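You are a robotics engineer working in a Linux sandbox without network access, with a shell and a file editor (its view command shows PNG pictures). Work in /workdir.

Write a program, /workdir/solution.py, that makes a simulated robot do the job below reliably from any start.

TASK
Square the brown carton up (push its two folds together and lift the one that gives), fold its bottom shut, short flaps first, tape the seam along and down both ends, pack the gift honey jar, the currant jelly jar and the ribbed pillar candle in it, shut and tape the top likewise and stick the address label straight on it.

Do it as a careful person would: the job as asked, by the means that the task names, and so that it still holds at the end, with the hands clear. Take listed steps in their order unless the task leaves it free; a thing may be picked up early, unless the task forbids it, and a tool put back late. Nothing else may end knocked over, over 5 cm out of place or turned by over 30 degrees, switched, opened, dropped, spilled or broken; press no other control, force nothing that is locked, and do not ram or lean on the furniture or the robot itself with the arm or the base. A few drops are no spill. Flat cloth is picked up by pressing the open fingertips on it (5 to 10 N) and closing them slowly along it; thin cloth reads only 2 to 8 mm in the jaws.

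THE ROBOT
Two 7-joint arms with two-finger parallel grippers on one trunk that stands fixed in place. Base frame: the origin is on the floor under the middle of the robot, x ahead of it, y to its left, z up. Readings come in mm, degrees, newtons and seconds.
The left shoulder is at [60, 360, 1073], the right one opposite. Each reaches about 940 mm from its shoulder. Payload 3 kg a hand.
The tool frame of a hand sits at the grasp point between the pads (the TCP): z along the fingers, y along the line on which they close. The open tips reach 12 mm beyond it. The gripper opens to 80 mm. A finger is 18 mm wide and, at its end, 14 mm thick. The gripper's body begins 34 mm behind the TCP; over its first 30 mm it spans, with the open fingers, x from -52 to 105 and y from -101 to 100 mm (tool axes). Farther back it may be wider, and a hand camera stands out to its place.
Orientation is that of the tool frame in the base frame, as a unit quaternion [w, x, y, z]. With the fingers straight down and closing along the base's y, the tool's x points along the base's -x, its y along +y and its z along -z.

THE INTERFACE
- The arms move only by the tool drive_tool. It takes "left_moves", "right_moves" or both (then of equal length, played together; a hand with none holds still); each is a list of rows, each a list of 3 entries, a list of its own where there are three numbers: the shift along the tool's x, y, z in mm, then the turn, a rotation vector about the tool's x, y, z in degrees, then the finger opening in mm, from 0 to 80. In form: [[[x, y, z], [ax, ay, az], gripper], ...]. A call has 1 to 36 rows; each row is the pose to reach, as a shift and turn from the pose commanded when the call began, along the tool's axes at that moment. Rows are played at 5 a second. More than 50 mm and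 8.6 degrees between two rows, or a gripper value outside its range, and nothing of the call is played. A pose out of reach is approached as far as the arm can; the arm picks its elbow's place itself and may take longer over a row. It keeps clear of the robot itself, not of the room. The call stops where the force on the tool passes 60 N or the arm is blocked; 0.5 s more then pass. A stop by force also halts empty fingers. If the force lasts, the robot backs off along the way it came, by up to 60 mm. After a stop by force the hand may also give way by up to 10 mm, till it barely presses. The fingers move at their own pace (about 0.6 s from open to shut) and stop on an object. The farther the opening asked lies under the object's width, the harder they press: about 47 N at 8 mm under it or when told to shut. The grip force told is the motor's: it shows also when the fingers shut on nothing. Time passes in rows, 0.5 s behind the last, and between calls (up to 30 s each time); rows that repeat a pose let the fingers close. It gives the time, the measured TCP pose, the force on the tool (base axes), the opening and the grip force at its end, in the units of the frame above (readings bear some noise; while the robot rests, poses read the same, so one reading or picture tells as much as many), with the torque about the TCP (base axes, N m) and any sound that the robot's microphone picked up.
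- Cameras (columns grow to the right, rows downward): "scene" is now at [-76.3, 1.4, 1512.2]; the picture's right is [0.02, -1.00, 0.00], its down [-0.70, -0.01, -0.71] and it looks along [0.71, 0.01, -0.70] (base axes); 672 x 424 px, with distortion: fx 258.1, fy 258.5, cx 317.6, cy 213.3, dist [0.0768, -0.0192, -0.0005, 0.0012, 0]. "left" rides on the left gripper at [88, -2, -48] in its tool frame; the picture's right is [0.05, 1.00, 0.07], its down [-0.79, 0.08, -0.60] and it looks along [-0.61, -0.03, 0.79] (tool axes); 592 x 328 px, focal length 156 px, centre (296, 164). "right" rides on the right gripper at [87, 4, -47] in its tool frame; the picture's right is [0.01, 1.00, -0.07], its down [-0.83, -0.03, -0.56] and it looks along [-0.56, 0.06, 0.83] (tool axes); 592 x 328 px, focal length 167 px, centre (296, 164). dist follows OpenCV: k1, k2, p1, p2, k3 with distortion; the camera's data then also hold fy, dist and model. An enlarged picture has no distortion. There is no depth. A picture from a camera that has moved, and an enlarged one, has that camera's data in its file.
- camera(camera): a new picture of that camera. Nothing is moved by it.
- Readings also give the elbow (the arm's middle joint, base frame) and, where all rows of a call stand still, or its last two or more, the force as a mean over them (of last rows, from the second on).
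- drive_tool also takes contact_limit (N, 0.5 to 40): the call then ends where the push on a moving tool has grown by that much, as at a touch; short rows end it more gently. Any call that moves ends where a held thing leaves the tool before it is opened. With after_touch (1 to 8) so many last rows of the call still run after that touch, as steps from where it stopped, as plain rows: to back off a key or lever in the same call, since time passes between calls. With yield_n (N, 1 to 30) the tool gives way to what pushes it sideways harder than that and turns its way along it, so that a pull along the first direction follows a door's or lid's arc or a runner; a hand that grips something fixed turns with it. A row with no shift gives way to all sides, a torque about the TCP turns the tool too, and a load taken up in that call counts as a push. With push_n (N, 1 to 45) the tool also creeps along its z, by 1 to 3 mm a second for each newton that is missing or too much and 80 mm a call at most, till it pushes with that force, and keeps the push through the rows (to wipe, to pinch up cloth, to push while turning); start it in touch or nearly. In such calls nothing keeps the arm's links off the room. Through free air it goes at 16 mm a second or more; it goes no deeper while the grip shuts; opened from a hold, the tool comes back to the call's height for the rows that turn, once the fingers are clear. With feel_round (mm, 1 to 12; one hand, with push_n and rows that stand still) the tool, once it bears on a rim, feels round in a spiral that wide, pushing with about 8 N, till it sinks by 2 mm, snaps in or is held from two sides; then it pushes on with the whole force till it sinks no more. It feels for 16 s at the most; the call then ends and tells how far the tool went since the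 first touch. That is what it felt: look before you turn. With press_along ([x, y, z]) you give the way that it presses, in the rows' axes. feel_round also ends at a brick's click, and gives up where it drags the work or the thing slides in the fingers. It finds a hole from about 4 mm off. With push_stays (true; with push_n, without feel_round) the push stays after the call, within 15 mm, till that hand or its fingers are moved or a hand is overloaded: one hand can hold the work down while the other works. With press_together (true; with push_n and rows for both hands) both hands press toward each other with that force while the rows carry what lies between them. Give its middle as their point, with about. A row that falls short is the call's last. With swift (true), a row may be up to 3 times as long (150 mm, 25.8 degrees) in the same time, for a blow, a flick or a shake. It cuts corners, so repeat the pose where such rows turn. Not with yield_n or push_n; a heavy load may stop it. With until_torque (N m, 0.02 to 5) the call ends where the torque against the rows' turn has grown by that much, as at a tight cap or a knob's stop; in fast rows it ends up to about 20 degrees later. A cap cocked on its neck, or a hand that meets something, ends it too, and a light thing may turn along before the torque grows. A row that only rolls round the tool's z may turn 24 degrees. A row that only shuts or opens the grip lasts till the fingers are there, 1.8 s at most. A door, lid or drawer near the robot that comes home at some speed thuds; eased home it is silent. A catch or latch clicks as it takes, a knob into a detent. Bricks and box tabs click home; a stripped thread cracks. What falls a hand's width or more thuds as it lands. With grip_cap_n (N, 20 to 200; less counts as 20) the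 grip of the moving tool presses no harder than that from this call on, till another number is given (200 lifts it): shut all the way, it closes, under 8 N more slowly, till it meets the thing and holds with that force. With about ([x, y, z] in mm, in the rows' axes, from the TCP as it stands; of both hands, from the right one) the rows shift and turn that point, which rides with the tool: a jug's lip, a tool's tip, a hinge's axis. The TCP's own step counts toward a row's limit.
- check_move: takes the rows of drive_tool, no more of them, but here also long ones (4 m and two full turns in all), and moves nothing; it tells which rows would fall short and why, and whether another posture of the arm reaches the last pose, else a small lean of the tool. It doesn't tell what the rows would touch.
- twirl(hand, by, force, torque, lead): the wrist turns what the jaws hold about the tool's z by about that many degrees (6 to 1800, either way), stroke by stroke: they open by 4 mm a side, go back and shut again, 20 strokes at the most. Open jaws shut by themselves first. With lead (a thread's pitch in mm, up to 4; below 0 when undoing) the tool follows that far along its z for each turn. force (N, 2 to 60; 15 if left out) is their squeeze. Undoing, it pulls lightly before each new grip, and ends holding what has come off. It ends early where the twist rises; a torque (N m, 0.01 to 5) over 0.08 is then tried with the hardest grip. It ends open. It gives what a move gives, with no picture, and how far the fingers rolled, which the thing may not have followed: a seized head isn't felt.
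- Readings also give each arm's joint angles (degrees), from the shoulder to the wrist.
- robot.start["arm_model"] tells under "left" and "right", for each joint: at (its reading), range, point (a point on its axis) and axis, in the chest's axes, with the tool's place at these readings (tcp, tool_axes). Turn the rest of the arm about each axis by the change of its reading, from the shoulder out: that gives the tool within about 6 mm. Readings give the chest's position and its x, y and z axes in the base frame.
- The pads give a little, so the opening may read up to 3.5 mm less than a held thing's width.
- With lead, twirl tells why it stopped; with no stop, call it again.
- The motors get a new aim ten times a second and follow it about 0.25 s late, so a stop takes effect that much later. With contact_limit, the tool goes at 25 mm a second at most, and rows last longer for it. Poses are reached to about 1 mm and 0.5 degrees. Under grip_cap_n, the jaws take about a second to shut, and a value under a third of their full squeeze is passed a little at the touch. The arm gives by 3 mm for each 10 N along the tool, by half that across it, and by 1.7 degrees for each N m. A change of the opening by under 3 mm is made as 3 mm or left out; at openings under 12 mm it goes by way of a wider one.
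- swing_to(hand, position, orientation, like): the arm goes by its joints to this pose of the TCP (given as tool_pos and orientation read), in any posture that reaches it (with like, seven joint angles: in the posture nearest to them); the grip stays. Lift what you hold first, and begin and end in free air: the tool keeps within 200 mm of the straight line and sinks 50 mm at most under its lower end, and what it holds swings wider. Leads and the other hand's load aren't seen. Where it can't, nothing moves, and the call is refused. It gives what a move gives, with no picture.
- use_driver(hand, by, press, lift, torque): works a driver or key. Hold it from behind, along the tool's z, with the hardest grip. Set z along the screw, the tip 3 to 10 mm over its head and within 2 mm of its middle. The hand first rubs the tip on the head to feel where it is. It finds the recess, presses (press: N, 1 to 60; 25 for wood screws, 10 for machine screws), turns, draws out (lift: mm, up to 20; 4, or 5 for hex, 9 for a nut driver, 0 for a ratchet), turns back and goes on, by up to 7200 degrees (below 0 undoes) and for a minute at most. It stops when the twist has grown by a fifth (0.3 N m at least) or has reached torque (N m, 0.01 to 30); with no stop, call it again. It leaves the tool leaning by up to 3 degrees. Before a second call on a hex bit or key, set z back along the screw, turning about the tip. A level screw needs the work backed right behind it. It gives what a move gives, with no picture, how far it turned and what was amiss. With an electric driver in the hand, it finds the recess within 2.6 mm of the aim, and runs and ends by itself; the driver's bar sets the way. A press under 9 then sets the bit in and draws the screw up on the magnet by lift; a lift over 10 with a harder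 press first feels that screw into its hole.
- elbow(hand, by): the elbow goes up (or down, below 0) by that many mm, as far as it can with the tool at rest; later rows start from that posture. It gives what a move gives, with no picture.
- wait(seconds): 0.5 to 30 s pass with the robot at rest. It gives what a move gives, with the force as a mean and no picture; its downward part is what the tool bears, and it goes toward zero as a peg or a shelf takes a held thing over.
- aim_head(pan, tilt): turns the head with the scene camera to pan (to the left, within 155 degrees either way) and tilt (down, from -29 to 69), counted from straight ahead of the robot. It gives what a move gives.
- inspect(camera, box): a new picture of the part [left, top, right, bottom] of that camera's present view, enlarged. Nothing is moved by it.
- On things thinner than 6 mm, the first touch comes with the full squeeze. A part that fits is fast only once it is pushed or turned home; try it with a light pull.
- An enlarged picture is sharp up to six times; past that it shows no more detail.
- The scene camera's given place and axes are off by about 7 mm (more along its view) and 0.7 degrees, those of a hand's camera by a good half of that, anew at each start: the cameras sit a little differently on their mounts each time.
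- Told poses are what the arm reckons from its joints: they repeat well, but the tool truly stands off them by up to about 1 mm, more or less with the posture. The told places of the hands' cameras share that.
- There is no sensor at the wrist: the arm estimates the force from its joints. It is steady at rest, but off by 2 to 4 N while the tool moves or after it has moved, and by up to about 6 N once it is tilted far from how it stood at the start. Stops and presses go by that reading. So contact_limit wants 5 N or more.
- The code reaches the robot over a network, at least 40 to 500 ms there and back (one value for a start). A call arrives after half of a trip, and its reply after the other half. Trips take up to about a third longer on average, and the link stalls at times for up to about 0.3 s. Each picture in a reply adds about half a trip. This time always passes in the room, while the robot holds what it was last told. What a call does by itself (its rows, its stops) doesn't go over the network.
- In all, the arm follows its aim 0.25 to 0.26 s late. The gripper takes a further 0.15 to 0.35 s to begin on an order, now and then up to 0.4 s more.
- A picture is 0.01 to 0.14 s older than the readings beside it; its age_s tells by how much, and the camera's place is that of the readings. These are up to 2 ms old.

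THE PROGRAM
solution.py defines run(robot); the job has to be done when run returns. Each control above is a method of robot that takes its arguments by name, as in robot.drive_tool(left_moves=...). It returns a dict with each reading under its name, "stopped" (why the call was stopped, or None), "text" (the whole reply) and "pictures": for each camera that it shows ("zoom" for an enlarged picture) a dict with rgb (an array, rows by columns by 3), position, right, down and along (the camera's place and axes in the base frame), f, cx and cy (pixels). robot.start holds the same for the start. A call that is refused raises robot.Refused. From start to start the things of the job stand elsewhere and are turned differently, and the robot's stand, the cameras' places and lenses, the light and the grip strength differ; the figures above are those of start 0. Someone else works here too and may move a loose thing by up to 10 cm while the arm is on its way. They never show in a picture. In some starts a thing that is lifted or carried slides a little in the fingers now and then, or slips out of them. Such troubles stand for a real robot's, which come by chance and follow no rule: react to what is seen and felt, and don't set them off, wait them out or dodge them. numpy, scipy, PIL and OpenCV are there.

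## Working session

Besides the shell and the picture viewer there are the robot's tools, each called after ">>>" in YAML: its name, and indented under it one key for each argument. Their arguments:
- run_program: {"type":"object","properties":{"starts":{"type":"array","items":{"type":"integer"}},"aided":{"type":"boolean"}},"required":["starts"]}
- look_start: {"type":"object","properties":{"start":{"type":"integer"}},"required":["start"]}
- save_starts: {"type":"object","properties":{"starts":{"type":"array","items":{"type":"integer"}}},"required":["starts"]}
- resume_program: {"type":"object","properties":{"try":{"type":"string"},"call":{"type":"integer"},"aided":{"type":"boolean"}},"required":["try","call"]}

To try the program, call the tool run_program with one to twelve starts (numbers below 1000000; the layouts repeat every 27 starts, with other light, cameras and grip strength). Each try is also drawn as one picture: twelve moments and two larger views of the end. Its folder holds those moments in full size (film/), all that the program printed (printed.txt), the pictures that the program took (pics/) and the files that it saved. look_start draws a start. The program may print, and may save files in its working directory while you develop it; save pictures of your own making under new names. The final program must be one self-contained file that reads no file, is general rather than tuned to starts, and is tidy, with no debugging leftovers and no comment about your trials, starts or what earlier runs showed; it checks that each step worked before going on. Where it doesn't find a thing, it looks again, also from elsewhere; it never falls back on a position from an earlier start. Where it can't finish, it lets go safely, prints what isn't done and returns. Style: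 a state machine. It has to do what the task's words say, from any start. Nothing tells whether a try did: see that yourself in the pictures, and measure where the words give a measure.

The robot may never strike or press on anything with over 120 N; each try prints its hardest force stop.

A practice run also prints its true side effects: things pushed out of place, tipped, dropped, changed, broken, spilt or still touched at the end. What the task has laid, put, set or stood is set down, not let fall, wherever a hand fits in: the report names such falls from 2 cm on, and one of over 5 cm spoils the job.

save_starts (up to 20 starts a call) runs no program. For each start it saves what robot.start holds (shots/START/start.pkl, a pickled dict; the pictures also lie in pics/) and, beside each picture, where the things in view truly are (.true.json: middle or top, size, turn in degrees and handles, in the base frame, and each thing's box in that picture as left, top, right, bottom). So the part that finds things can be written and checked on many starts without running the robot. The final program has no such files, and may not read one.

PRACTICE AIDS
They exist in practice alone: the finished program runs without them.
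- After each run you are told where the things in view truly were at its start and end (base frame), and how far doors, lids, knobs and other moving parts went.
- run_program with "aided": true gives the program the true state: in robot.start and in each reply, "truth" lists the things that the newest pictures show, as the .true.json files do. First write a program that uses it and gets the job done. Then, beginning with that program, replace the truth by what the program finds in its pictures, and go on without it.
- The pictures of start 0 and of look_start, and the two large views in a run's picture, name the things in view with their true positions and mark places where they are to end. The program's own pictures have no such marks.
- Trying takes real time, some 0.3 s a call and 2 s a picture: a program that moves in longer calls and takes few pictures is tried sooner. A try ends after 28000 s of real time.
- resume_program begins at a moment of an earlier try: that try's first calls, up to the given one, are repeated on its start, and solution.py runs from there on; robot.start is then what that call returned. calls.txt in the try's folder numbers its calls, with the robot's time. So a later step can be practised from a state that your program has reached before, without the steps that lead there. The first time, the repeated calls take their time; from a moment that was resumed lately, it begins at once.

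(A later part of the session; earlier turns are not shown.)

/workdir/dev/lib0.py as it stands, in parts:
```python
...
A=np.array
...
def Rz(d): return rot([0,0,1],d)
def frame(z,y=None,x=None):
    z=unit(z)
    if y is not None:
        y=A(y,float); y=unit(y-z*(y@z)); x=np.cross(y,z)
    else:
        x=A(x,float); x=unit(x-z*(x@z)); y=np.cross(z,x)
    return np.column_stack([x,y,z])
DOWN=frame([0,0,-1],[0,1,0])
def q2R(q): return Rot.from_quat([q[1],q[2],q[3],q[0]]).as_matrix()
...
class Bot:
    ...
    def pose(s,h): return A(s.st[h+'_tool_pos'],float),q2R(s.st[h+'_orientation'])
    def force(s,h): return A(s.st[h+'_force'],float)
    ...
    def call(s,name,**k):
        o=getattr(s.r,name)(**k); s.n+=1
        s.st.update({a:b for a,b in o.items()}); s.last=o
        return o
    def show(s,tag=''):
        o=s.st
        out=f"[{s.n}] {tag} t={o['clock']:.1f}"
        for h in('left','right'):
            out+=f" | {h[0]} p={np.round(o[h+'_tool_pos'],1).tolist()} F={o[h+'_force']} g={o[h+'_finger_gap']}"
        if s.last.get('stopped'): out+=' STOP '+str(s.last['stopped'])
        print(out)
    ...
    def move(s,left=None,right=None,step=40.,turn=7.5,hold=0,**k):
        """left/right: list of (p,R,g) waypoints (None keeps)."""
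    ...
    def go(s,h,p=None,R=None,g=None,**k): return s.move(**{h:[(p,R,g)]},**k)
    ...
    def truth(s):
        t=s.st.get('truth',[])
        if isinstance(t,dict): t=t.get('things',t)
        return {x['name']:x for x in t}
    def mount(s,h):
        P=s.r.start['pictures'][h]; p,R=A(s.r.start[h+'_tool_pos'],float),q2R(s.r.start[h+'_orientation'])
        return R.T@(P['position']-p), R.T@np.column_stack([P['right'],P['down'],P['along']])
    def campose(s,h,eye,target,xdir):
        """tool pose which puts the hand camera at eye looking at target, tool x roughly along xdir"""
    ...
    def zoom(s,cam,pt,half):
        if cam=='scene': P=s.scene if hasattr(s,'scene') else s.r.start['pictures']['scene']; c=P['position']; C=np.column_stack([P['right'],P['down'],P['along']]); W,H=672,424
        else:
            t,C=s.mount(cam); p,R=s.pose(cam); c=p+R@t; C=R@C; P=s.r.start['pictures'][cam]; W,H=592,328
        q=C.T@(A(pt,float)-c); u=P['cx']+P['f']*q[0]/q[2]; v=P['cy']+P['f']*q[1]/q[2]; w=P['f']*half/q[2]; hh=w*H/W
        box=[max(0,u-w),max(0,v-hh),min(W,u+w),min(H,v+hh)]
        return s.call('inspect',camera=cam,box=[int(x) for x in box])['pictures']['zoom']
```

View /tmp/m.png

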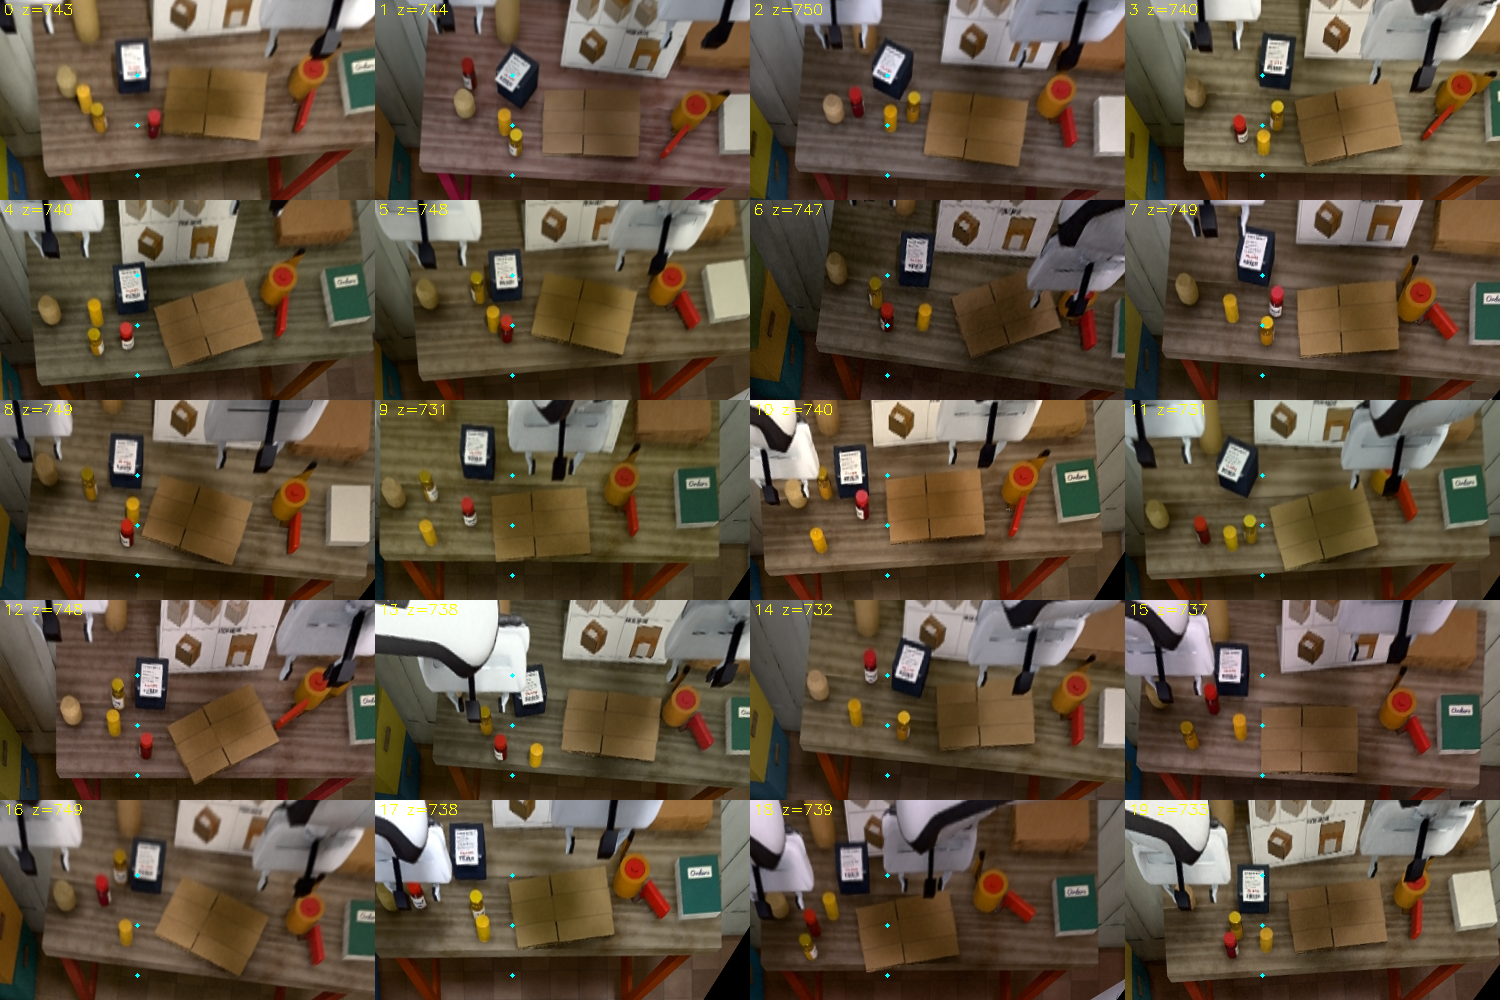

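```bash
cd /workdir; cat >> dev/lib0.py <<'E'
    def look(s,pt=None,half=300):
        o=s.call('camera',camera='scene') if pt is None else s.zoom('scene',pt,half)
        return o
    def carton(s,tag=''):
        T=s.truth(); out=[]
        for k,t in T.items():
            if 'now' in t: out.append(k[13:].replace(' bottom flap','B').replace(' top flap','T').replace(' wall','W')+f"={t['now']:.0f}")
        c=T.get('brown carton'); i=T.get('brown carton inside')
        print('   ',tag,' '.join(sorted(out)),(c['centre'],c['yaw'],c['tilt']) if c else '', i['top'] if i else '')
E
cat > dev/e.py <<'E'
Z=A([0,0,1.])
def run(robot):
    b=Bot(robot)
    b.move(left=[([560,350,1050],Rz(-86)@DOWN,40)],right=[([560,-450,1050],Rz(94)@DOWN,40)])
    b.look(); T=b.truth(); c=T['brown carton']; zt=c['foot_top_z'][0]
    a=math.radians(c['yaw']); u=A([math.cos(a),math.sin(a),0]); v=np.cross(Z,u); c0=A(c['centre']); c0[2]=zt
    L=c0-110*u; H=c0+110*u; F=c0+270*u
    print(c0,u,v)
    tl=35
    RL=frame(-Z*math.cos(math.radians(tl))+u*math.sin(math.radians(tl)),x=-u); RR=frame(-Z,x=u)
    lift=12*math.cos(math.radians(tl))+9*math.sin(math.radians(tl))
    pl=L-u*25+Z*(lift+2); pr=F+u*25+Z*14
    b.move(left=[(pl+Z*100,RL),(pl+Z*15,)],right=[(pr+Z*100,RR),(pr+Z*15,)]); b.show()
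    b.zoom('scene',pr,70)
    b.go('right',pr-Z*10,contact_limit=6); b.show(); zr=b.pose('right')[0][2]
    b.go('left',pl-Z*10,contact_limit=6); b.show(); zl=b.pose('left')[0][2]
    pr[2]=zr+2; pl[2]=zl+2
    b.move(left=[(pl,RL)],right=[(pr,RR)]); b.show()
    b.move(left=[(pl+u*14,RL)],right=[(pr-u*12,RR)]); b.show(); b.look(H,260); b.carton()
    for k in range(1,5):
        b.go('right',pr-u*(12+2*k),hold=2); b.show(); b.carton()
    b.look(H,260); b.carton()
    p0=b.cmd['right'][0]
    for ang in(5,10,20,40):
        t=math.radians(ang)
        b.go('right',p0-u*160*(1-math.cos(t))+Z*160*math.sin(t),hold=2,step=10); b.show(); b.look(H,260); b.carton()
E
cat dev/lib0.py dev/e.py > solution.py
```

```text
(no output)
```

>>> run_program:
  starts: [9]
  aided: true

```text
start 9: the program crashed; ended at 4 s after 2 calls; force stops 0; side effects: none; picture: runs/006_start9/film.png
truly, at the start (base frame, mm): gift honey jar middle [807.0, 313.0, 765.0], turned -30.0 degrees; brown carton inside top [646.0, -42.0, 814.0], turned -86.0 degrees; currant jelly jar middle [709.0, 159.0, 765.0], turned -72.0 degrees; ribbed pillar candle middle [638.0, 315.0, 760.0], turned -141.0 degrees; address label middle [903.0, 125.0, 805.0], turned -94.0 degrees; brown carton front bottom flap middle [599.0, -45.0, 732.0], turned to 0.0 degrees (shut 90.0, open 0.0); brown carton left bottom flap middle [601.0, -15.0, 739.0], turned to 0.0 degrees (shut 90.0, open 0.0); brown carton back bottom flap middle [611.0, -205.0, 741.0], turned to 0.0 degrees (shut 90.0, open 0.0); brown carton left wall middle [686.0, -9.0, 739.0], turned to 2.0 degrees (shut 90.0, open 0.0); brown carton back wall middle [699.0, -198.0, 741.0], turned to 178.0 degrees (shut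 90.0, open 0.0); brown carton left top flap middle [770.0, -3.0, 739.0], turned to 0.0 degrees (shut 90.0, open 0.0); brown carton front top flap middle [776.0, -32.0, 732.0], turned to 0.0 degrees (shut 90.0, open 0.0); brown carton back top flap middle [788.0, -192.0, 741.0], turned to 0.0 degrees (shut 90.0, open 0.0); parcel string ball middle [789.0, 449.0, 760.0], turned -117.0 degrees
truly, at the end (base frame, mm): gift honey jar middle [807.0, 313.0, 765.0], turned -30.0 degrees; brown carton inside top [646.0, -42.0, 814.0], turned -86.0 degrees; currant jelly jar middle [709.0, 159.0, 765.0], turned -72.0 degrees; ribbed pillar candle middle [638.0, 315.0, 760.0], turned -141.0 degrees; address label middle [903.0, 125.0, 805.0], turned -94.0 degrees; parcel string ball middle [789.0, 449.0, 760.0], turned -117.0 degrees; red tape gun middle [791.0, -439.0, 759.0], turned 8.0 degrees; brown carton back bottom flap middle [611.0, -205.0, 741.0], turned to 0.0 degrees (shut 90.0, open 0.0); brown carton back wall middle [699.0, -198.0, 741.0], turned to 178.0 degrees (shut 90.0, open 0.0)
truly, parts that move: brown carton front bottom flap turns from 90 (shut) to 0 (open) degrees: 0 at the start, 0 to 0 on the way, 0 at the end; brown carton left bottom flap turns from 90 (shut) to 0 (open) degrees: 0 at the start, 0 to 0 on the way, 0 at the end; brown carton back bottom flap turns from 90 (shut) to 0 (open) degrees: 0 at the start, 0 to 0 on the way, 0 at the end; brown carton left wall turns from 90 (shut) to 0 (open) degrees: 2 at the start, 2 to 2 on the way, 2 at the end; brown carton back wall turns from 90 (shut) to 0 (open) degrees: 178 at the start, 178 to 178 on the way, 178 at the end; brown carton left top flap turns from 90 (shut) to 0 (open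) degrees: 0 at the start, 0 to 0 on the way, 0 at the end; brown carton front top flap turns from 90 (shut) to 0 (open) degrees: 0 at the start, 0 to 0 on the way, 0 at the end; brown carton back top flap turns from 90 (shut) to 0 (open) degrees: 0 at the start, 0 to 0 on the way, 0 at the end
Traceback (most recent call last):
  File "solution.py", line 106, in run
    b.look(); T=b.truth(); c=T['brown carton']; zt=c['foot_top_z'][0]
                             ~^^^^^^^^^^^^^^^^
KeyError: 'brown carton'
```

```bash
cd /workdir; dev/mont.py -c 3 -w 500 all
```

```text
/workdir/runs/006_start9 (500, 315) ['002_scene.png']
```

View /tmp/m.png

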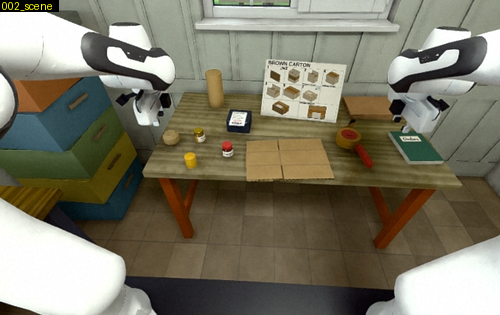

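```bash
cd /workdir; python3 - <<'E'
s=open('dev/e.py').read()
s=s.replace("c=T['brown carton']; zt=c['foot_top_z'][0]","c=T['brown carton inside']; zt=c['top'][2]-83").replace("c0=A(c['centre'])","c0=A(c['top'])+42*v")
open('dev/e.py','w').write(s)
E
cat dev/lib0.py dev/e.py > solution.py
```

```text
(no output)
```

>>> run_program:
  starts: [9]
  aided: true

```text
start 9: the program ran to its end; ended at 26 s after 22 calls; force stops 0; side effects: none; picture: runs/007_start9/film.png
truly, at the start (base frame, mm): gift honey jar middle [807.0, 313.0, 765.0], turned -30.0 degrees; brown carton inside top [646.0, -42.0, 814.0], turned -86.0 degrees; currant jelly jar middle [709.0, 159.0, 765.0], turned -72.0 degrees; ribbed pillar candle middle [638.0, 315.0, 760.0], turned -141.0 degrees; address label middle [903.0, 125.0, 805.0], turned -94.0 degrees; brown carton front bottom flap middle [599.0, -45.0, 732.0], turned to 0.0 degrees (shut 90.0, open 0.0); brown carton left bottom flap middle [601.0, -15.0, 739.0], turned to 0.0 degrees (shut 90.0, open 0.0); brown carton back bottom flap middle [611.0, -205.0, 741.0], turned to 0.0 degrees (shut 90.0, open 0.0); brown carton left wall middle [686.0, -9.0, 739.0], turned to 2.0 degrees (shut 90.0, open 0.0); brown carton back wall middle [699.0, -198.0, 741.0], turned to 178.0 degrees (shut 90.0, open 0.0); brown carton left top flap middle [770.0, -3.0, 739.0], turned to 0.0 degrees (shut 90.0, open 0.0); brown carton front top flap middle [776.0, -32.0, 732.0], turned to 0.0 degrees (shut 90.0, open 0.0); brown carton back top flap middle [788.0, -192.0, 741.0], turned to 0.0 degrees (shut 90.0, open 0.0); parcel string ball middle [789.0, 449.0, 760.0], turned -117.0 degrees
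truly, at the end (base frame, mm): brown carton middle [688.0, -35.0, 732.0], turned -86.0 degrees; gift honey jar middle [807.0, 313.0, 765.0], turned -30.0 degrees; brown carton inside top [646.0, -38.0, 814.0], turned -86.0 degrees; currant jelly jar middle [711.0, 199.0, 765.0], turned -72.0 degrees; ribbed pillar candle middle [638.0, 315.0, 760.0], turned -141.0 degrees; address label middle [903.0, 125.0, 805.0], turned -94.0 degrees; brown carton left wall middle [686.0, -5.0, 739.0], turned to 2.0 degrees (shut 90.0, open 0.0); brown carton left top flap middle [770.0, 1.0, 739.0], turned to 0.0 degrees (shut 90.0, open 0.0); brown carton left bottom flap middle [601.0, -11.0, 739.0], turned to 0.0 degrees (shut 90.0, open 0.0); brown carton right wall middle [701.0, -225.0, 735.0], turned to 2.0 degrees (shut 90.0, open 0.0); brown carton back wall middle [699.0, -195.0, 741.0], turned to 178.0 degrees (shut 90.0, open 0.0); brown carton front top flap middle [776.0, -29.0, 732.0], turned to 0.0 degrees (shut 90.0, open 0.0); brown carton front bottom flap middle [599.0, -42.0, 732.0], turned to 0.0 degrees (shut 90.0, open 0.0); brown carton right bottom flap middle [617.0, -231.0, 735.0], turned to -0.0 degrees (shut 90.0, open 0.0); brown carton right top flap middle [786.0, -219.0, 735.0], turned to -0.0 degrees (shut 90.0, open 0.0); brown carton back bottom flap middle [611.0, -201.0, 741.0], turned to 0.0 degrees (shut 90.0, open 0.0)
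truly, parts that move: brown carton front bottom flap turns from 90 (shut) to 0 (open) degrees: 0 at the start, 0 to 0 on the way, 0 at the end; brown carton left bottom flap turns from 90 (shut) to 0 (open) degrees: 0 at the start, 0 to 0 on the way, 0 at the end; brown carton back bottom flap turns from 90 (shut) to 0 (open) degrees: 0 at the start, 0 to 0 on the way, 0 at the end; brown carton left wall turns from 90 (shut) to 0 (open) degrees: 2 at the start, 2 to 2 on the way, 2 at the end; brown carton back wall turns from 90 (shut) to 0 (open) degrees: 178 at the start, 178 to 178 on the way, 178 at the end; brown carton left top flap turns from 90 (shut) to 0 (open) degrees: 0 at the start, 0 to 0 on the way, 0 at the end; brown carton front top flap turns from 90 (shut) to 0 (open) degrees: 0 at the start, 0 to 0 on the way, 0 at the end; brown carton back top flap turns from 90 (shut) to 0 (open) degrees: 0 at the start, 0 to 0 on the way, 0 at the end
7] g=40.0
[8]  t=12.4 | l p=[679.8, 81.8, 747.5] F=[0.4, 0.7, -0.8] g=40.0 | r p=[708.0, -321.4, 744.1] F=[-0.9, -1.3, -0.6] g=40.0
     backB=0 backT=0 backW=178 frontB=0 frontT=0 leftB=0 leftT=0 leftW=2 rightB=-0 ([688.0, -39.0, 732.0], -86.0, 0) [646.0, -42.0, 814.0]
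[10]  t=13.9 | l p=[679.7, 81.9, 747.7] F=[0.3, 0.6, -0.8] g=40.0 | r p=[707.8, -319.1, 744.4] F=[-0.3, -1.5, -0.6] g=40.0
     backB=0 backT=0 backW=178 frontB=0 frontT=0 leftB=0 leftT=0 leftW=2 rightB=-0 ([688.0, -39.0, 732.0], -86.0, 0) [646.0, -42.0, 814.0]
[11]  t=15.2 | l p=[679.7, 81.9, 747.7] F=[0.4, 0.7, -0.8] g=40.0 | r p=[707.5, -317.2, 744.2] F=[0.1, -2.0, -0.8] g=40.0
     backB=0 backT=0 backW=178 frontB=0 frontT=0 leftB=0 leftT=0 leftW=2 rightB=-0 ([688.0, -39.0, 732.0], -86.0, 0) [646.0, -42.0, 814.0]
[12]  t=16.5 | l p=[679.7, 81.9, 747.7] F=[0.3, 0.7, -0.8] g=40.0 | r p=[707.7, -315.4, 744.1] F=[0.1, -2.1, -0.8] g=40.0
     backB=0 backT=0 backW=178 frontB=0 frontT=0 leftB=0 leftT=0 leftW=2 rightB=-0 ([688.0, -37.0, 732.0], -86.0, 0) [646.0, -40.0, 814.0]
[13]  t=17.8 | l p=[679.7, 81.9, 747.7] F=[0.3, 0.6, -0.7] g=40.0 | r p=[707.4, -313.3, 743.9] F=[0.6, -2.2, -0.8] g=40.0
     backB=0 backT=0 backW=178 frontB=0 frontT=0 leftB=0 leftT=0 leftW=2 rightB=-0 ([688.0, -35.0, 732.0], -86.0, 0) [646.0, -38.0, 814.0]
     backB=0 backT=0 backW=178 frontB=0 frontT=0 leftB=0 leftT=0 leftW=2 rightB=-0 ([688.0, -35.0, 732.0], -86.0, 0) [646.0, -38.0, 814.0]
[15]  t=19.6 | l p=[679.7, 81.9, 747.7] F=[0.4, 0.6, -0.8] g=40.0 | r p=[707.2, -313.3, 758.5] F=[0.4, -0.6, -2.2] g=40.0
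     backB=0 backT=0 backW=178 frontB=0 frontT=0 leftB=0 leftT=0 leftW=2 rightB=-0 ([688.0, -35.0, 732.0], -86.0, 0) [646.0, -38.0, 814.0]
[17]  t=21.3 | l p=[679.7, 81.9, 747.7] F=[0.3, 0.6, -0.8] g=40.0 | r p=[707.2, -311.1, 771.9] F=[0.4, -1.1, -1.8] g=40.0
     backB=0 backT=0 backW=178 frontB=0 frontT=0 leftB=0 leftT=0 leftW=2 rightB=-0 ([688.0, -35.0, 732.0], -86.0, 0) [646.0, -38.0, 814.0]
[19]  t=23.2 | l p=[679.7, 81.9, 747.7] F=[0.3, 0.6, -0.8] g=40.0 | r p=[706.8, -304.2, 799.0] F=[-0.2, -0.5, -1.0] g=40.0
     backB=0 backT=0 backW=178 frontB=0 frontT=0 leftB=0 leftT=0 leftW=2 rightB=-0 ([688.0, -35.0, 732.0], -86.0, 0) [646.0, -38.0, 814.0]
[21]  t=25.9 | l p=[679.7, 81.9, 747.7] F=[0.5, 0.9, -0.8] g=40.0 | r p=[704.6, -276.4, 847.1] F=[0.3, -1.4, -2.0] g=40.0
     backB=0 backT=0 backW=178 frontB=0 frontT=0 leftB=0 leftT=0 leftW=2 rightB=-0 ([688.0, -35.0, 732.0], -86.0, 0) [646.0, -38.0, 814.0]
```

```bash
cd /workdir; dev/mont.py -c 3 -w 500 all
```

```text
/workdir/runs/007_start9 (1500, 941) ['002_scene.png', '004_zoom.png', '010_zoom.png', '016_zoom.png', '019_zoom.png', '021_zoom.png', '023_zoom.png', '026_zoom.png']
```

View /tmp/m.png

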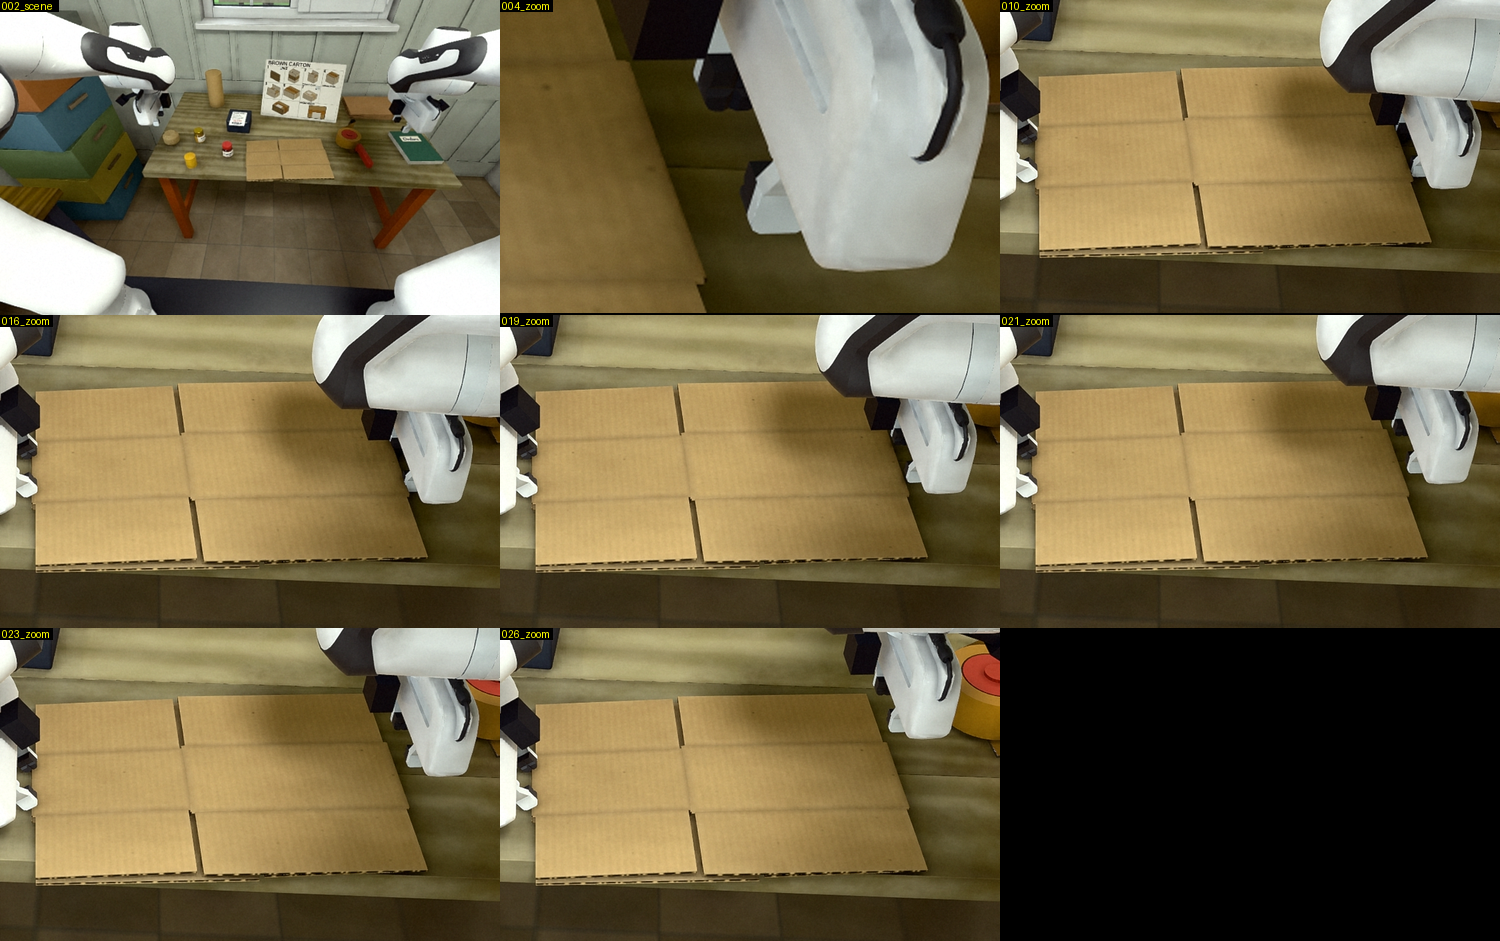

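```bash
cd /workdir; cat >> dev/lib0.py <<'E'
_log=open('log.txt','w')
def print(*a):
    _log.write(' '.join(str(x) for x in a)+'\n'); _log.flush()
E
cat > dev/last.sh <<'E'
#!/bin/bash
d=$(ls -d /workdir/runs/* | sort -t/ -k4 -n | tail -1); cat $d/log.txt
E
chmod +x dev/last.sh
python3 - <<'E'
s=open('dev/lib0.py').read()
s=s.replace('''p={np.round(o[h+'_tool_pos'],1).tolist()} F={o[h+'_force']} g={o[h+'_finger_gap']}"''','''{' '.join('%.0f'%x for x in o[h+'_tool_pos'][:2])} {o[h+'_tool_pos'][2]:.1f} F {' '.join('%.0f'%x for x in o[h+'_force'])} g{o[h+'_finger_gap']:.0f}"''')
open('dev/lib0.py','w').write(s)
E
cat > dev/e.py <<'E'
Z=A([0,0,1.])
def run(robot):
    b=Bot(robot)
    a=math.radians(-86); u=A([math.cos(a),math.sin(a),0]); v=np.cross(Z,u); c0=A([688,-35,731.]); H=c0+110*u
    pr=b.cmd['right'][0]
    for k in range(1,12):
        b.go('right',pr-u*2*k,hold=2); b.show(); b.carton()
        if abs(b.force('right')[1])>12: break
    b.look(H,260); b.carton()
    p0=b.cmd['right'][0]
    for ang in(3,6,10,20,40,60,80,90):
        t=math.radians(ang)
        b.go('right',p0-u*160*(1-math.cos(t))+Z*160*math.sin(t),hold=2,step=10); b.show()
        if ang in(6,20,60,90): b.look(H+Z*50,260)
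        b.carton()
E
cat dev/lib0.py dev/e.py > solution.py
```

```text
(no output)
```

>>> resume_program:
  try: "007_start9"
  call: 14
  aided: true

```text
start 9: the program crashed; ended at 29 s after 8 calls; force stops 0; side effects: parcel right is still touched; parcel back is still touched; parcel left is still touched; picture: runs/008_start9/film.png
truly, at the start (base frame, mm): gift honey jar middle [807.0, 313.0, 765.0], turned -30.0 degrees; brown carton inside top [646.0, -42.0, 814.0], turned -86.0 degrees; currant jelly jar middle [709.0, 159.0, 765.0], turned -72.0 degrees; ribbed pillar candle middle [638.0, 315.0, 760.0], turned -141.0 degrees; address label middle [903.0, 125.0, 805.0], turned -94.0 degrees; brown carton front bottom flap middle [599.0, -45.0, 732.0], turned to 0.0 degrees (shut 90.0, open 0.0); brown carton left bottom flap middle [601.0, -15.0, 739.0], turned to 0.0 degrees (shut 90.0, open 0.0); brown carton back bottom flap middle [611.0, -205.0, 741.0], turned to 0.0 degrees (shut 90.0, open 0.0); brown carton left wall middle [686.0, -9.0, 739.0], turned to 2.0 degrees (shut 90.0, open 0.0); brown carton back wall middle [699.0, -198.0, 741.0], turned to 178.0 degrees (shut 90.0, open 0.0); brown carton left top flap middle [770.0, -3.0, 739.0], turned to 0.0 degrees (shut 90.0, open 0.0); brown carton front top flap middle [776.0, -32.0, 732.0], turned to 0.0 degrees (shut 90.0, open 0.0); brown carton back top flap middle [788.0, -192.0, 741.0], turned to 0.0 degrees (shut 90.0, open 0.0); parcel string ball middle [789.0, 449.0, 760.0], turned -117.0 degrees
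truly, at the end (base frame, mm): brown carton middle [688.0, -26.0, 732.0], turned -86.0 degrees; gift honey jar middle [807.0, 313.0, 765.0], turned -30.0 degrees; brown carton inside top [646.0, -29.0, 814.0], turned -86.0 degrees; currant jelly jar middle [711.0, 199.0, 765.0], turned -72.0 degrees; ribbed pillar candle middle [638.0, 315.0, 760.0], turned -141.0 degrees; address label middle [903.0, 125.0, 805.0], turned -94.0 degrees; brown carton left wall middle [686.0, 4.0, 739.0], turned to 2.0 degrees (shut 90.0, open 0.0); brown carton right wall middle [701.0, -216.0, 735.0], turned to 2.0 degrees (shut 90.0, open 0.0); brown carton back wall middle [699.0, -185.0, 741.0], turned to 178.0 degrees (shut 90.0, open 0.0); brown carton left top flap middle [770.0, 10.0, 739.0], turned to 0.0 degrees (shut 90.0, open 0.0); brown carton left bottom flap middle [601.0, -2.0, 739.0], turned to 0.0 degrees (shut 90.0, open 0.0); brown carton right bottom flap middle [616.0, -221.0, 735.0], turned to -0.0 degrees (shut 90.0, open 0.0); brown carton right top flap middle [786.0, -209.0, 735.0], turned to -0.0 degrees (shut 90.0, open 0.0); brown carton front top flap middle [776.0, -20.0, 732.0], turned to 0.0 degrees (shut 90.0, open 0.0); brown carton front bottom flap middle [599.0, -32.0, 732.0], turned to 0.0 degrees (shut 90.0, open 0.0); brown carton back bottom flap middle [610.0, -192.0, 741.0], turned to 0.0 degrees (shut 90.0, open 0.0)
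truly, parts that move: brown carton front bottom flap turns from 90 (shut) to 0 (open) degrees: 0 at the start, 0 to 0 on the way, 0 at the end; brown carton left bottom flap turns from 90 (shut) to 0 (open) degrees: 0 at the start, 0 to 0 on the way, 0 at the end; brown carton back bottom flap turns from 90 (shut) to 0 (open) degrees: 0 at the start, 0 to 0 on the way, 0 at the end; brown carton left wall turns from 90 (shut) to 0 (open) degrees: 2 at the start, 2 to 2 on the way, 2 at the end; brown carton back wall turns from 90 (shut) to 0 (open) degrees: 178 at the start, 178 to 178 on the way, 178 at the end; brown carton left top flap turns from 90 (shut) to 0 (open) degrees: 0 at the start, 0 to 0 on the way, 0 at the end; brown carton front top flap turns from 90 (shut) to 0 (open) degrees: 0 at the start, 0 to 0 on the way, 0 at the end; brown carton back top flap turns from 90 (shut) to 0 (open) degrees: 0 at the start, 0 to 0 on the way, 0 at the end
Traceback (most recent call last):
  File "solution.py", line 113, in run
    b.look(H,260); b.carton()
    ~~~~~~^^^^^^^
  File "solution.py", line 94, in look
    o=s.call('camera',camera='scene') if pt is None else s.zoom('scene',pt,half)
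                                                         ~~~~~~^^^^^^^^^^^^^^^^^
  File "solution.py", line 87, in zoom
    if cam=='scene': P=s.scene if hasattr(s,'scene') else s.r.start['pictures']['scene']; c=P['position']; C=np.column_stack([P['right'],P['down'],P['along']]); W,H=672,424
                                                          ~~~~~~~~~~~~~~~~~~~~~^^^^^^^^^
KeyError: 'scene'
```

```bash
cd /workdir; dev/last.sh; dev/mont.py -c 3 -w 500 all
```

```text
[1]  t=19.4 | l 680 82 747.7 F 0 1 -1 g40 | r 707 -312 744.1 F 0 -3 -1 g40
     backB=0 backT=0 backW=178 frontB=0 frontT=0 leftB=0 leftT=0 leftW=2 rightB=-0 ([688.0, -33.0, 732.0], -86.0, 0) [646.0, -37.0, 814.0]
[2]  t=20.8 | l 680 83 748.2 F 0 3 0 g40 | r 707 -310 744.4 F 1 -5 -1 g40
     backB=0 backT=0 backW=178 frontB=0 frontT=0 leftB=0 leftT=0 leftW=2 rightB=-0 ([688.0, -32.0, 732.0], -86.0, 0) [646.0, -35.0, 814.0]
[3]  t=22.0 | l 680 83 748.1 F -0 4 0 g40 | r 707 -309 744.2 F 1 -6 -1 g40
     backB=0 backT=0 backW=178 frontB=0 frontT=0 leftB=0 leftT=0 leftW=2 rightB=-0 ([688.0, -31.0, 732.0], -86.0, 0) [646.0, -34.0, 814.0]
[4]  t=23.3 | l 680 84 748.5 F -0 5 1 g40 | r 706 -308 744.4 F 1 -7 -1 g40
     backB=0 backT=0 backW=178 frontB=0 frontT=0 leftB=0 leftT=0 leftW=2 rightB=-0 ([687.0, -30.0, 732.0], -86.0, 0) [645.0, -33.0, 814.0]
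[5]  t=24.7 | l 680 85 748.5 F -1 6 1 g40 | r 706 -307 744.3 F 1 -8 -1 g40
     backB=0 backT=0 backW=178 frontB=0 frontT=0 leftB=0 leftT=0 leftW=2 rightB=-0 ([687.0, -29.0, 732.0], -86.0, 0) [645.0, -32.0, 814.0]
[6]  t=26.0 | l 680 86 748.7 F -1 8 1 g40 | r 707 -306 744.4 F 1 -10 -1 g40
     backB=0 backT=0 backW=178 frontB=0 frontT=0 leftB=0 leftT=0 leftW=2 rightB=-0 ([687.0, -28.0, 732.0], -86.0, 0) [645.0, -31.0, 814.0]
[7]  t=27.3 | l 680 86 748.8 F -1 9 2 g40 | r 706 -305 744.4 F 1 -11 -1 g40
     backB=0 backT=0 backW=178 frontB=0 frontT=0 leftB=0 leftT=0 leftW=2 rightB=-0 ([688.0, -27.0, 732.0], -86.0, 0) [646.0, -30.0, 814.0]
[8]  t=28.6 | l 680 87 749.0 F -1 11 2 g40 | r 707 -304 744.5 F 1 -13 -1 g40
     backB=0 backT=0 backW=178 frontB=0 frontT=0 leftB=0 leftT=0 leftW=2 rightB=-0 ([688.0, -26.0, 732.0], -86.0, 0) [646.0, -29.0, 814.0]
/workdir/runs/008_start9 (500, 313) ['018_zoom.png']
```

```bash
cd /workdir; python3 - <<'E'
s=open('dev/lib0.py').read()
s=s.replace('''    def mount(s,h):
        P=s.r.start['pictures'][h]; p,R=A(s.r.start[h+'_tool_pos'],float),q2R(s.r.start[h+'_orientation'])
        return R.T@(P['position']-p), R.T@np.column_stack([P['right'],P['down'],P['along']])
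''','''    def caminfo(s,h):
        if not hasattr(s,'ci'): s.ci={}
        if h not in s.ci:
            o=s.r.start
            if h not in o.get('pictures',{}): o=s.call('camera',camera=h); P=o['pictures'][h]; o=s.st
            else: P=o['pictures'][h]
            s.ci[h]=(P,None if h=='scene' else (A(o[h+'_tool_pos'],float),q2R(o[h+'_orientation'])))
        return s.ci[h]
    def mount(s,h):
        P,(p,R)=s.caminfo(h)
        return R.T@(P['position']-p), R.T@np.column_stack([P['right'],P['down'],P['along']])
''').replace("P=s.scene if hasattr(s,'scene') else s.r.start['pictures']['scene']","P=s.caminfo('scene')[0]").replace("P=s.r.start['pictures'][cam]","P=s.caminfo(cam)[0]")
open('dev/lib0.py','w').write(s)
E
cat dev/lib0.py dev/e.py > solution.py
```

```text
(no output)
```

>>> resume_program:
  try: "007_start9"
  call: 14
  aided: true

```text
start 9: the program ran to its end; ended at 44 s after 22 calls; force stops 0; side effects: parcel right is still touched; parcel back is still touched; parcel left is still touched; picture: runs/009_start9/film.png
truly, at the start (base frame, mm): gift honey jar middle [807.0, 313.0, 765.0], turned -30.0 degrees; brown carton inside top [646.0, -42.0, 814.0], turned -86.0 degrees; currant jelly jar middle [709.0, 159.0, 765.0], turned -72.0 degrees; ribbed pillar candle middle [638.0, 315.0, 760.0], turned -141.0 degrees; address label middle [903.0, 125.0, 805.0], turned -94.0 degrees; brown carton front bottom flap middle [599.0, -45.0, 732.0], turned to 0.0 degrees (shut 90.0, open 0.0); brown carton left bottom flap middle [601.0, -15.0, 739.0], turned to 0.0 degrees (shut 90.0, open 0.0); brown carton back bottom flap middle [611.0, -205.0, 741.0], turned to 0.0 degrees (shut 90.0, open 0.0); brown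 carton left wall middle [686.0, -9.0, 739.0], turned to 2.0 degrees (shut 90.0, open 0.0); brown carton back wall middle [699.0, -198.0, 741.0], turned to 178.0 degrees (shut 90.0, open 0.0); brown carton left top flap middle [770.0, -3.0, 739.0], turned to 0.0 degrees (shut 90.0, open 0.0); brown carton front top flap middle [776.0, -32.0, 732.0], turned to 0.0 degrees (shut 90.0, open 0.0); brown carton back top flap middle [788.0, -192.0, 741.0], turned to 0.0 degrees (shut 90.0, open 0.0); parcel string ball middle [789.0, 449.0, 760.0], turned -117.0 degrees
truly, at the end (base frame, mm): brown carton middle [692.0, -71.0, 737.0], turned -86.0 degrees; gift honey jar middle [807.0, 313.0, 765.0], turned -30.0 degrees; brown carton inside top [650.0, -73.0, 818.0], turned -86.0 degrees; currant jelly jar middle [715.0, 200.0, 765.0], turned -73.0 degrees; ribbed pillar candle middle [638.0, 315.0, 760.0], turned -141.0 degrees; brown carton left wall middle [682.0, 65.0, 813.0], turned to 107.6 degrees (shut 90.0, open 0.0); brown carton right wall middle [698.0, -158.0, 816.0], turned to 107.6 degrees (shut 90.0, open 0.0); brown carton left bottom flap middle [598.0, 60.0, 813.0], turned to 0.0 degrees (shut 90.0, open 0.0); brown carton left top flap middle [767.0, 71.0, 813.0], turned to 0.0 degrees (shut 90.0, open 0.0); brown carton back wall middle [688.0, -21.0, 893.0], turned to 72.4 degrees (shut 90.0, open 0.0); brown carton right bottom flap middle [613.0, -163.0, 816.0], turned to -0.0 degrees (shut 90.0, open 0.0); brown carton right top flap middle [782.0, -152.0, 816.0], turned to -0.0 degrees (shut 90.0, open 0.0); brown carton back bottom flap middle [600.0, -27.0, 892.0], turned to 0.0 degrees (shut 90.0, open 0.0); brown carton back top flap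 middle [777.0, -15.0, 893.0], turned to 0.0 degrees (shut 90.0, open 0.0); brown carton front bottom flap middle [603.0, -77.0, 737.0], turned to 0.1 degrees (shut 90.0, open 0.0); brown carton front top flap middle [781.0, -65.0, 737.0], turned to 0.1 degrees (shut 90.0, open 0.0)
truly, parts that move: brown carton front bottom flap turns from 90 (shut) to 0 (open) degrees: 0 at the start, 0 to 0.1 on the way, 0.1 at the end; brown carton left bottom flap turns from 90 (shut) to 0 (open) degrees: 0 at the start, 0 to 0 on the way, 0 at the end; brown carton back bottom flap turns from 90 (shut) to 0 (open) degrees: 0 at the start, 0 to 0 on the way, 0 at the end; brown carton left wall turns from 90 (shut) to 0 (open) degrees: 2 at the start, 2 to 107.6 on the way, 107.6 at the end; brown carton back wall turns from 90 (shut) to 0 (open) degrees: 178 at the start, 72.4 to 178 on the way, 72.4 at the end; brown carton left top flap turns from 90 (shut) to 0 (open) degrees: 0 at the start, 0 to 0 on the way, 0 at the end; brown carton front top flap turns from 90 (shut) to 0 (open) degrees: 0 at the start, 0 to 0.1 on the way, 0.1 at the end; brown carton back top flap turns from 90 (shut) to 0 (open) degrees: 0 at the start, 0 to 0 on the way, 0 at the end
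```

```bash
cd /workdir; dev/last.sh | tail -17; dev/mont.py -c 3 -w 500 last5
```

```text
     backB=0 backW=178 frontB=0 frontT=0 leftB=0 leftT=0 leftW=2 rightB=-0 rightT=-0 rightW=2 ([688.0, -26.0, 732.0], -86.0, 0) [646.0, -29.0, 814.0]
[11]  t=30.3 | l 680 87 749.1 F -1 11 2 g40 | r 706 -303 752.7 F 1 -11 -2 g40
     backB=0 backW=178 frontB=0 frontT=0 leftB=0 leftT=0 leftW=2 rightB=-0 rightT=-0 rightW=2 ([688.0, -26.0, 734.0], -86.0, 1) [645.0, -27.0, 816.0]
[12]  t=31.6 | l 680 88 749.0 F -1 12 2 g40 | r 706 -302 760.6 F 1 -12 -2 g40
     backB=0 backW=178 frontB=0 frontT=0 leftB=0 leftT=0 leftW=2 rightB=-0 rightT=-0 rightW=2 ([687.0, -25.0, 736.0], -86.0, 2) [645.0, -25.0, 817.0]
[14]  t=33.4 | l 681 88 749.0 F -1 12 2 g40 | r 706 -302 772.0 F 2 -12 -1 g40
     backB=0 backW=178 frontB=0 frontT=0 leftB=0 leftT=0 leftW=2 rightB=-0 rightT=-0 rightW=2 ([688.0, -25.0, 738.0], -86.0, 3) [645.0, -23.0, 820.0]
[15]  t=35.1 | l 681 90 749.5 F -2 15 4 g40 | r 707 -297 800.6 F 2 -16 -1 g40
     backB=0 backW=178 frontB=0 frontT=0 leftB=0 leftT=0 leftW=2 rightB=-0 rightT=-0 rightW=2 ([688.0, -22.0, 746.0], -86.0, 8) [645.0, -15.0, 827.0]
[17]  t=37.6 | l 682 97 750.4 F -2 25 5 g40 | r 705 -277 851.7 F 3 -29 7 g40
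     backB=0 backW=178 frontB=0 frontT=0 leftB=0 leftT=0 leftW=2 rightB=-0 rightT=-0 rightW=2 ([689.0, -11.0, 761.0], -86.0, 15) [645.0, 8.0, 840.0]
[18]  t=39.9 | l 682 88 757.0 F -1 12 18 g40 | r 701 -222 887.4 F 0 -8 5 g40
     backB=0 backT=0 backW=118 frontT=0 leftB=0 leftT=0 leftW=62 rightB=-0 rightT=-0 rightW=62 ([690.0, -30.0, 732.0], -86.0, 0) [648.0, -33.0, 814.0]
[20]  t=42.5 | l 679 83 747.5 F 0 3 0 g40 | r 697 -167 905.5 F 2 -3 3 g40
     backB=0 backT=0 backW=92 frontB=0 leftB=0 leftT=0 leftW=88 rightB=-0 rightT=-0 rightW=88 ([690.0, -44.0, 732.0], -86.0, 0) [648.0, -47.0, 814.0]
[21]  t=44.1 | l 679 83 746.4 F 0 2 -2 g40 | r 695 -140 904.7 F 2 -4 -2 g40
     backB=0 backT=0 backW=72 frontB=0 leftB=0 leftT=0 leftW=108 rightB=-0 rightT=-0 rightW=108 ([692.0, -71.0, 737.0], -86.0, 1) [650.0, -73.0, 818.0]
/workdir/runs/009_start9 (1500, 626) ['031_zoom.png', '034_zoom.png', '038_zoom.png', '041_zoom.png', '045_zoom.png']
```

View /tmp/m.png

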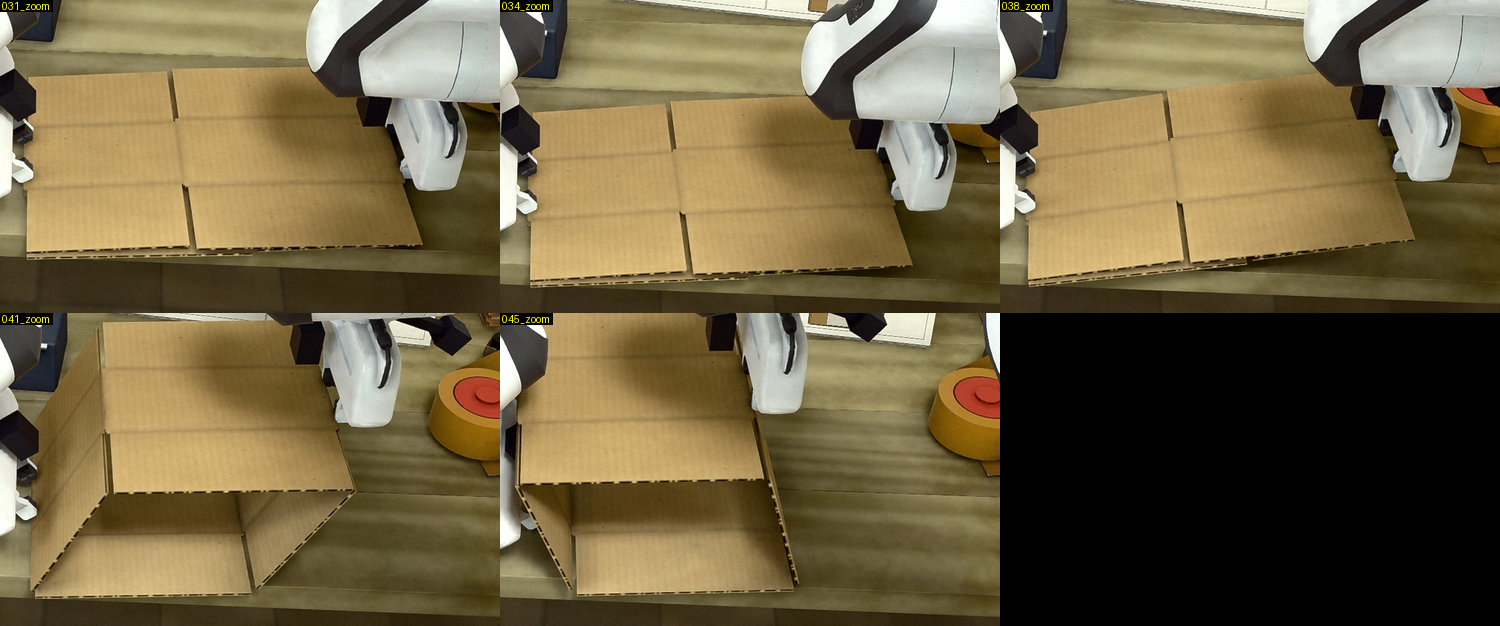

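```bash
cd /workdir; tail -2 runs/009_start9/calls.txt; cat > dev/e.py <<'E'
Z=A([0,0,1.])
def run(robot):
    b=Bot(robot)
    a=math.radians(-86); u=A([math.cos(a),math.sin(a),0]); v=np.cross(Z,u); c0=A([688,-35,731.]); H=c0+110*u
    pr=b.cmd['right'][0]; pl=b.cmd['left'][0]
    b.go('right',pr+u*50,step=10); b.show(); b.carton()
    b.go('right',pr+u*150,step=20); b.show(); b.carton()
    b.look(H+Z*50,260); b.carton()
    for t in(2,5,10,30):
        b.call('wait',seconds=t); b.carton(t)
E
cat dev/lib0.py dev/e.py > solution.py
```

```text
35 44.1 s drive_tool
36 44.3 s inspect
```

>>> resume_program:
  try: "009_start9"
  call: 36
  aided: true

```text
start 9: the program ran to its end; ended at 98 s after 8 calls; force stops 0; side effects: none; picture: runs/010_start9/film.png
truly, at the start (base frame, mm): gift honey jar middle [807.0, 313.0, 765.0], turned -30.0 degrees; brown carton inside top [646.0, -42.0, 814.0], turned -86.0 degrees; currant jelly jar middle [709.0, 159.0, 765.0], turned -72.0 degrees; ribbed pillar candle middle [638.0, 315.0, 760.0], turned -141.0 degrees; address label middle [903.0, 125.0, 805.0], turned -94.0 degrees; brown carton front bottom flap middle [599.0, -45.0, 732.0], turned to 0.0 degrees (shut 90.0, open 0.0); brown carton left bottom flap middle [601.0, -15.0, 739.0], turned to 0.0 degrees (shut 90.0, open 0.0); brown carton back bottom flap middle [611.0, -205.0, 741.0], turned to 0.0 degrees (shut 90.0, open 0.0); brown carton left wall middle [686.0, -9.0, 739.0], turned to 2.0 degrees (shut 90.0, open 0.0); brown carton back wall middle [699.0, -198.0, 741.0], turned to 178.0 degrees (shut 90.0, open 0.0); brown carton left top flap middle [770.0, -3.0, 739.0], turned to 0.0 degrees (shut 90.0, open 0.0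); brown carton front top flap middle [776.0, -32.0, 732.0], turned to 0.0 degrees (shut 90.0, open 0.0); brown carton back top flap middle [788.0, -192.0, 741.0], turned to 0.0 degrees (shut 90.0, open 0.0); parcel string ball middle [789.0, 449.0, 760.0], turned -117.0 degrees
truly, at the end (base frame, mm): brown carton middle [689.0, -43.0, 732.0], turned -86.0 degrees; gift honey jar middle [807.0, 313.0, 765.0], turned -30.0 degrees; brown carton inside top [647.0, -46.0, 814.0], turned -86.0 degrees; currant jelly jar middle [715.0, 200.0, 765.0], turned -73.0 degrees; ribbed pillar candle middle [638.0, 315.0, 760.0], turned -141.0 degrees; address label middle [903.0, 125.0, 805.0], turned -94.0 degrees; brown carton left wall middle [685.0, 9.0, 790.0], turned to 42.8 degrees (shut 90.0, open 0.0); brown carton left bottom flap middle [601.0, 3.0, 790.0], turned to 0.0 degrees (shut 90.0, open 0.0); brown carton left top flap middle [770.0, 15.0, 790.0], turned to 0.0 degrees (shut 90.0, open 0.0); brown carton right wall middle [702.0, -213.0, 787.0], turned to 42.8 degrees (shut 90.0, open 0.0); brown carton back wall middle [698.0, -160.0, 844.0], turned to 137.2 degrees (shut 90.0, open 0.0); brown carton front bottom flap middle [601.0, -50.0, 732.0], turned to 0.1 degrees (shut 90.0, open 0.0); brown carton front top flap middle [778.0, -37.0, 732.0], turned to 0.1 degrees (shut 90.0, open 0.0); brown carton right bottom flap middle [617.0, -219.0, 787.0], turned to -0.0 degrees (shut 90.0, open 0.0); brown carton right top flap middle [786.0, -207.0, 787.0], turned to -0.0 degrees (shut 90.0, open 0.0); brown carton back bottom flap middle [609.0, -167.0, 844.0], turned to 0.0 degrees (shut 90.0, open 0.0)
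truly, parts that move: brown carton front bottom flap turns from 90 (shut) to 0 (open) degrees: 0 at the start, 0 to 0.1 on the way, 0.1 at the end; brown carton left bottom flap turns from 90 (shut) to 0 (open) degrees: 0 at the start, 0 to 0 on the way, 0 at the end; brown carton back bottom flap turns from 90 (shut) to 0 (open) degrees: 0 at the start, 0 to 0 on the way, 0 at the end; brown carton left wall turns from 90 (shut) to 0 (open) degrees: 2 at the start, 2 to 107.6 on the way, 42.8 at the end; brown carton back wall turns from 90 (shut) to 0 (open) degrees: 178 at the start, 72.4 to 178 on the way, 137.2 at the end; brown carton left top flap turns from 90 (shut) to 0 (open) degrees: 0 at the start, 0 to 0 on the way, 0 at the end; brown carton front top flap turns from 90 (shut) to 0 (open) degrees: 0 at the start, 0 to 0.1 on the way, 0.1 at the end; brown carton back top flap turns from 90 (shut) to 0 (open) degrees: 0 at the start, 0 to 0 on the way, 0 at the end
```

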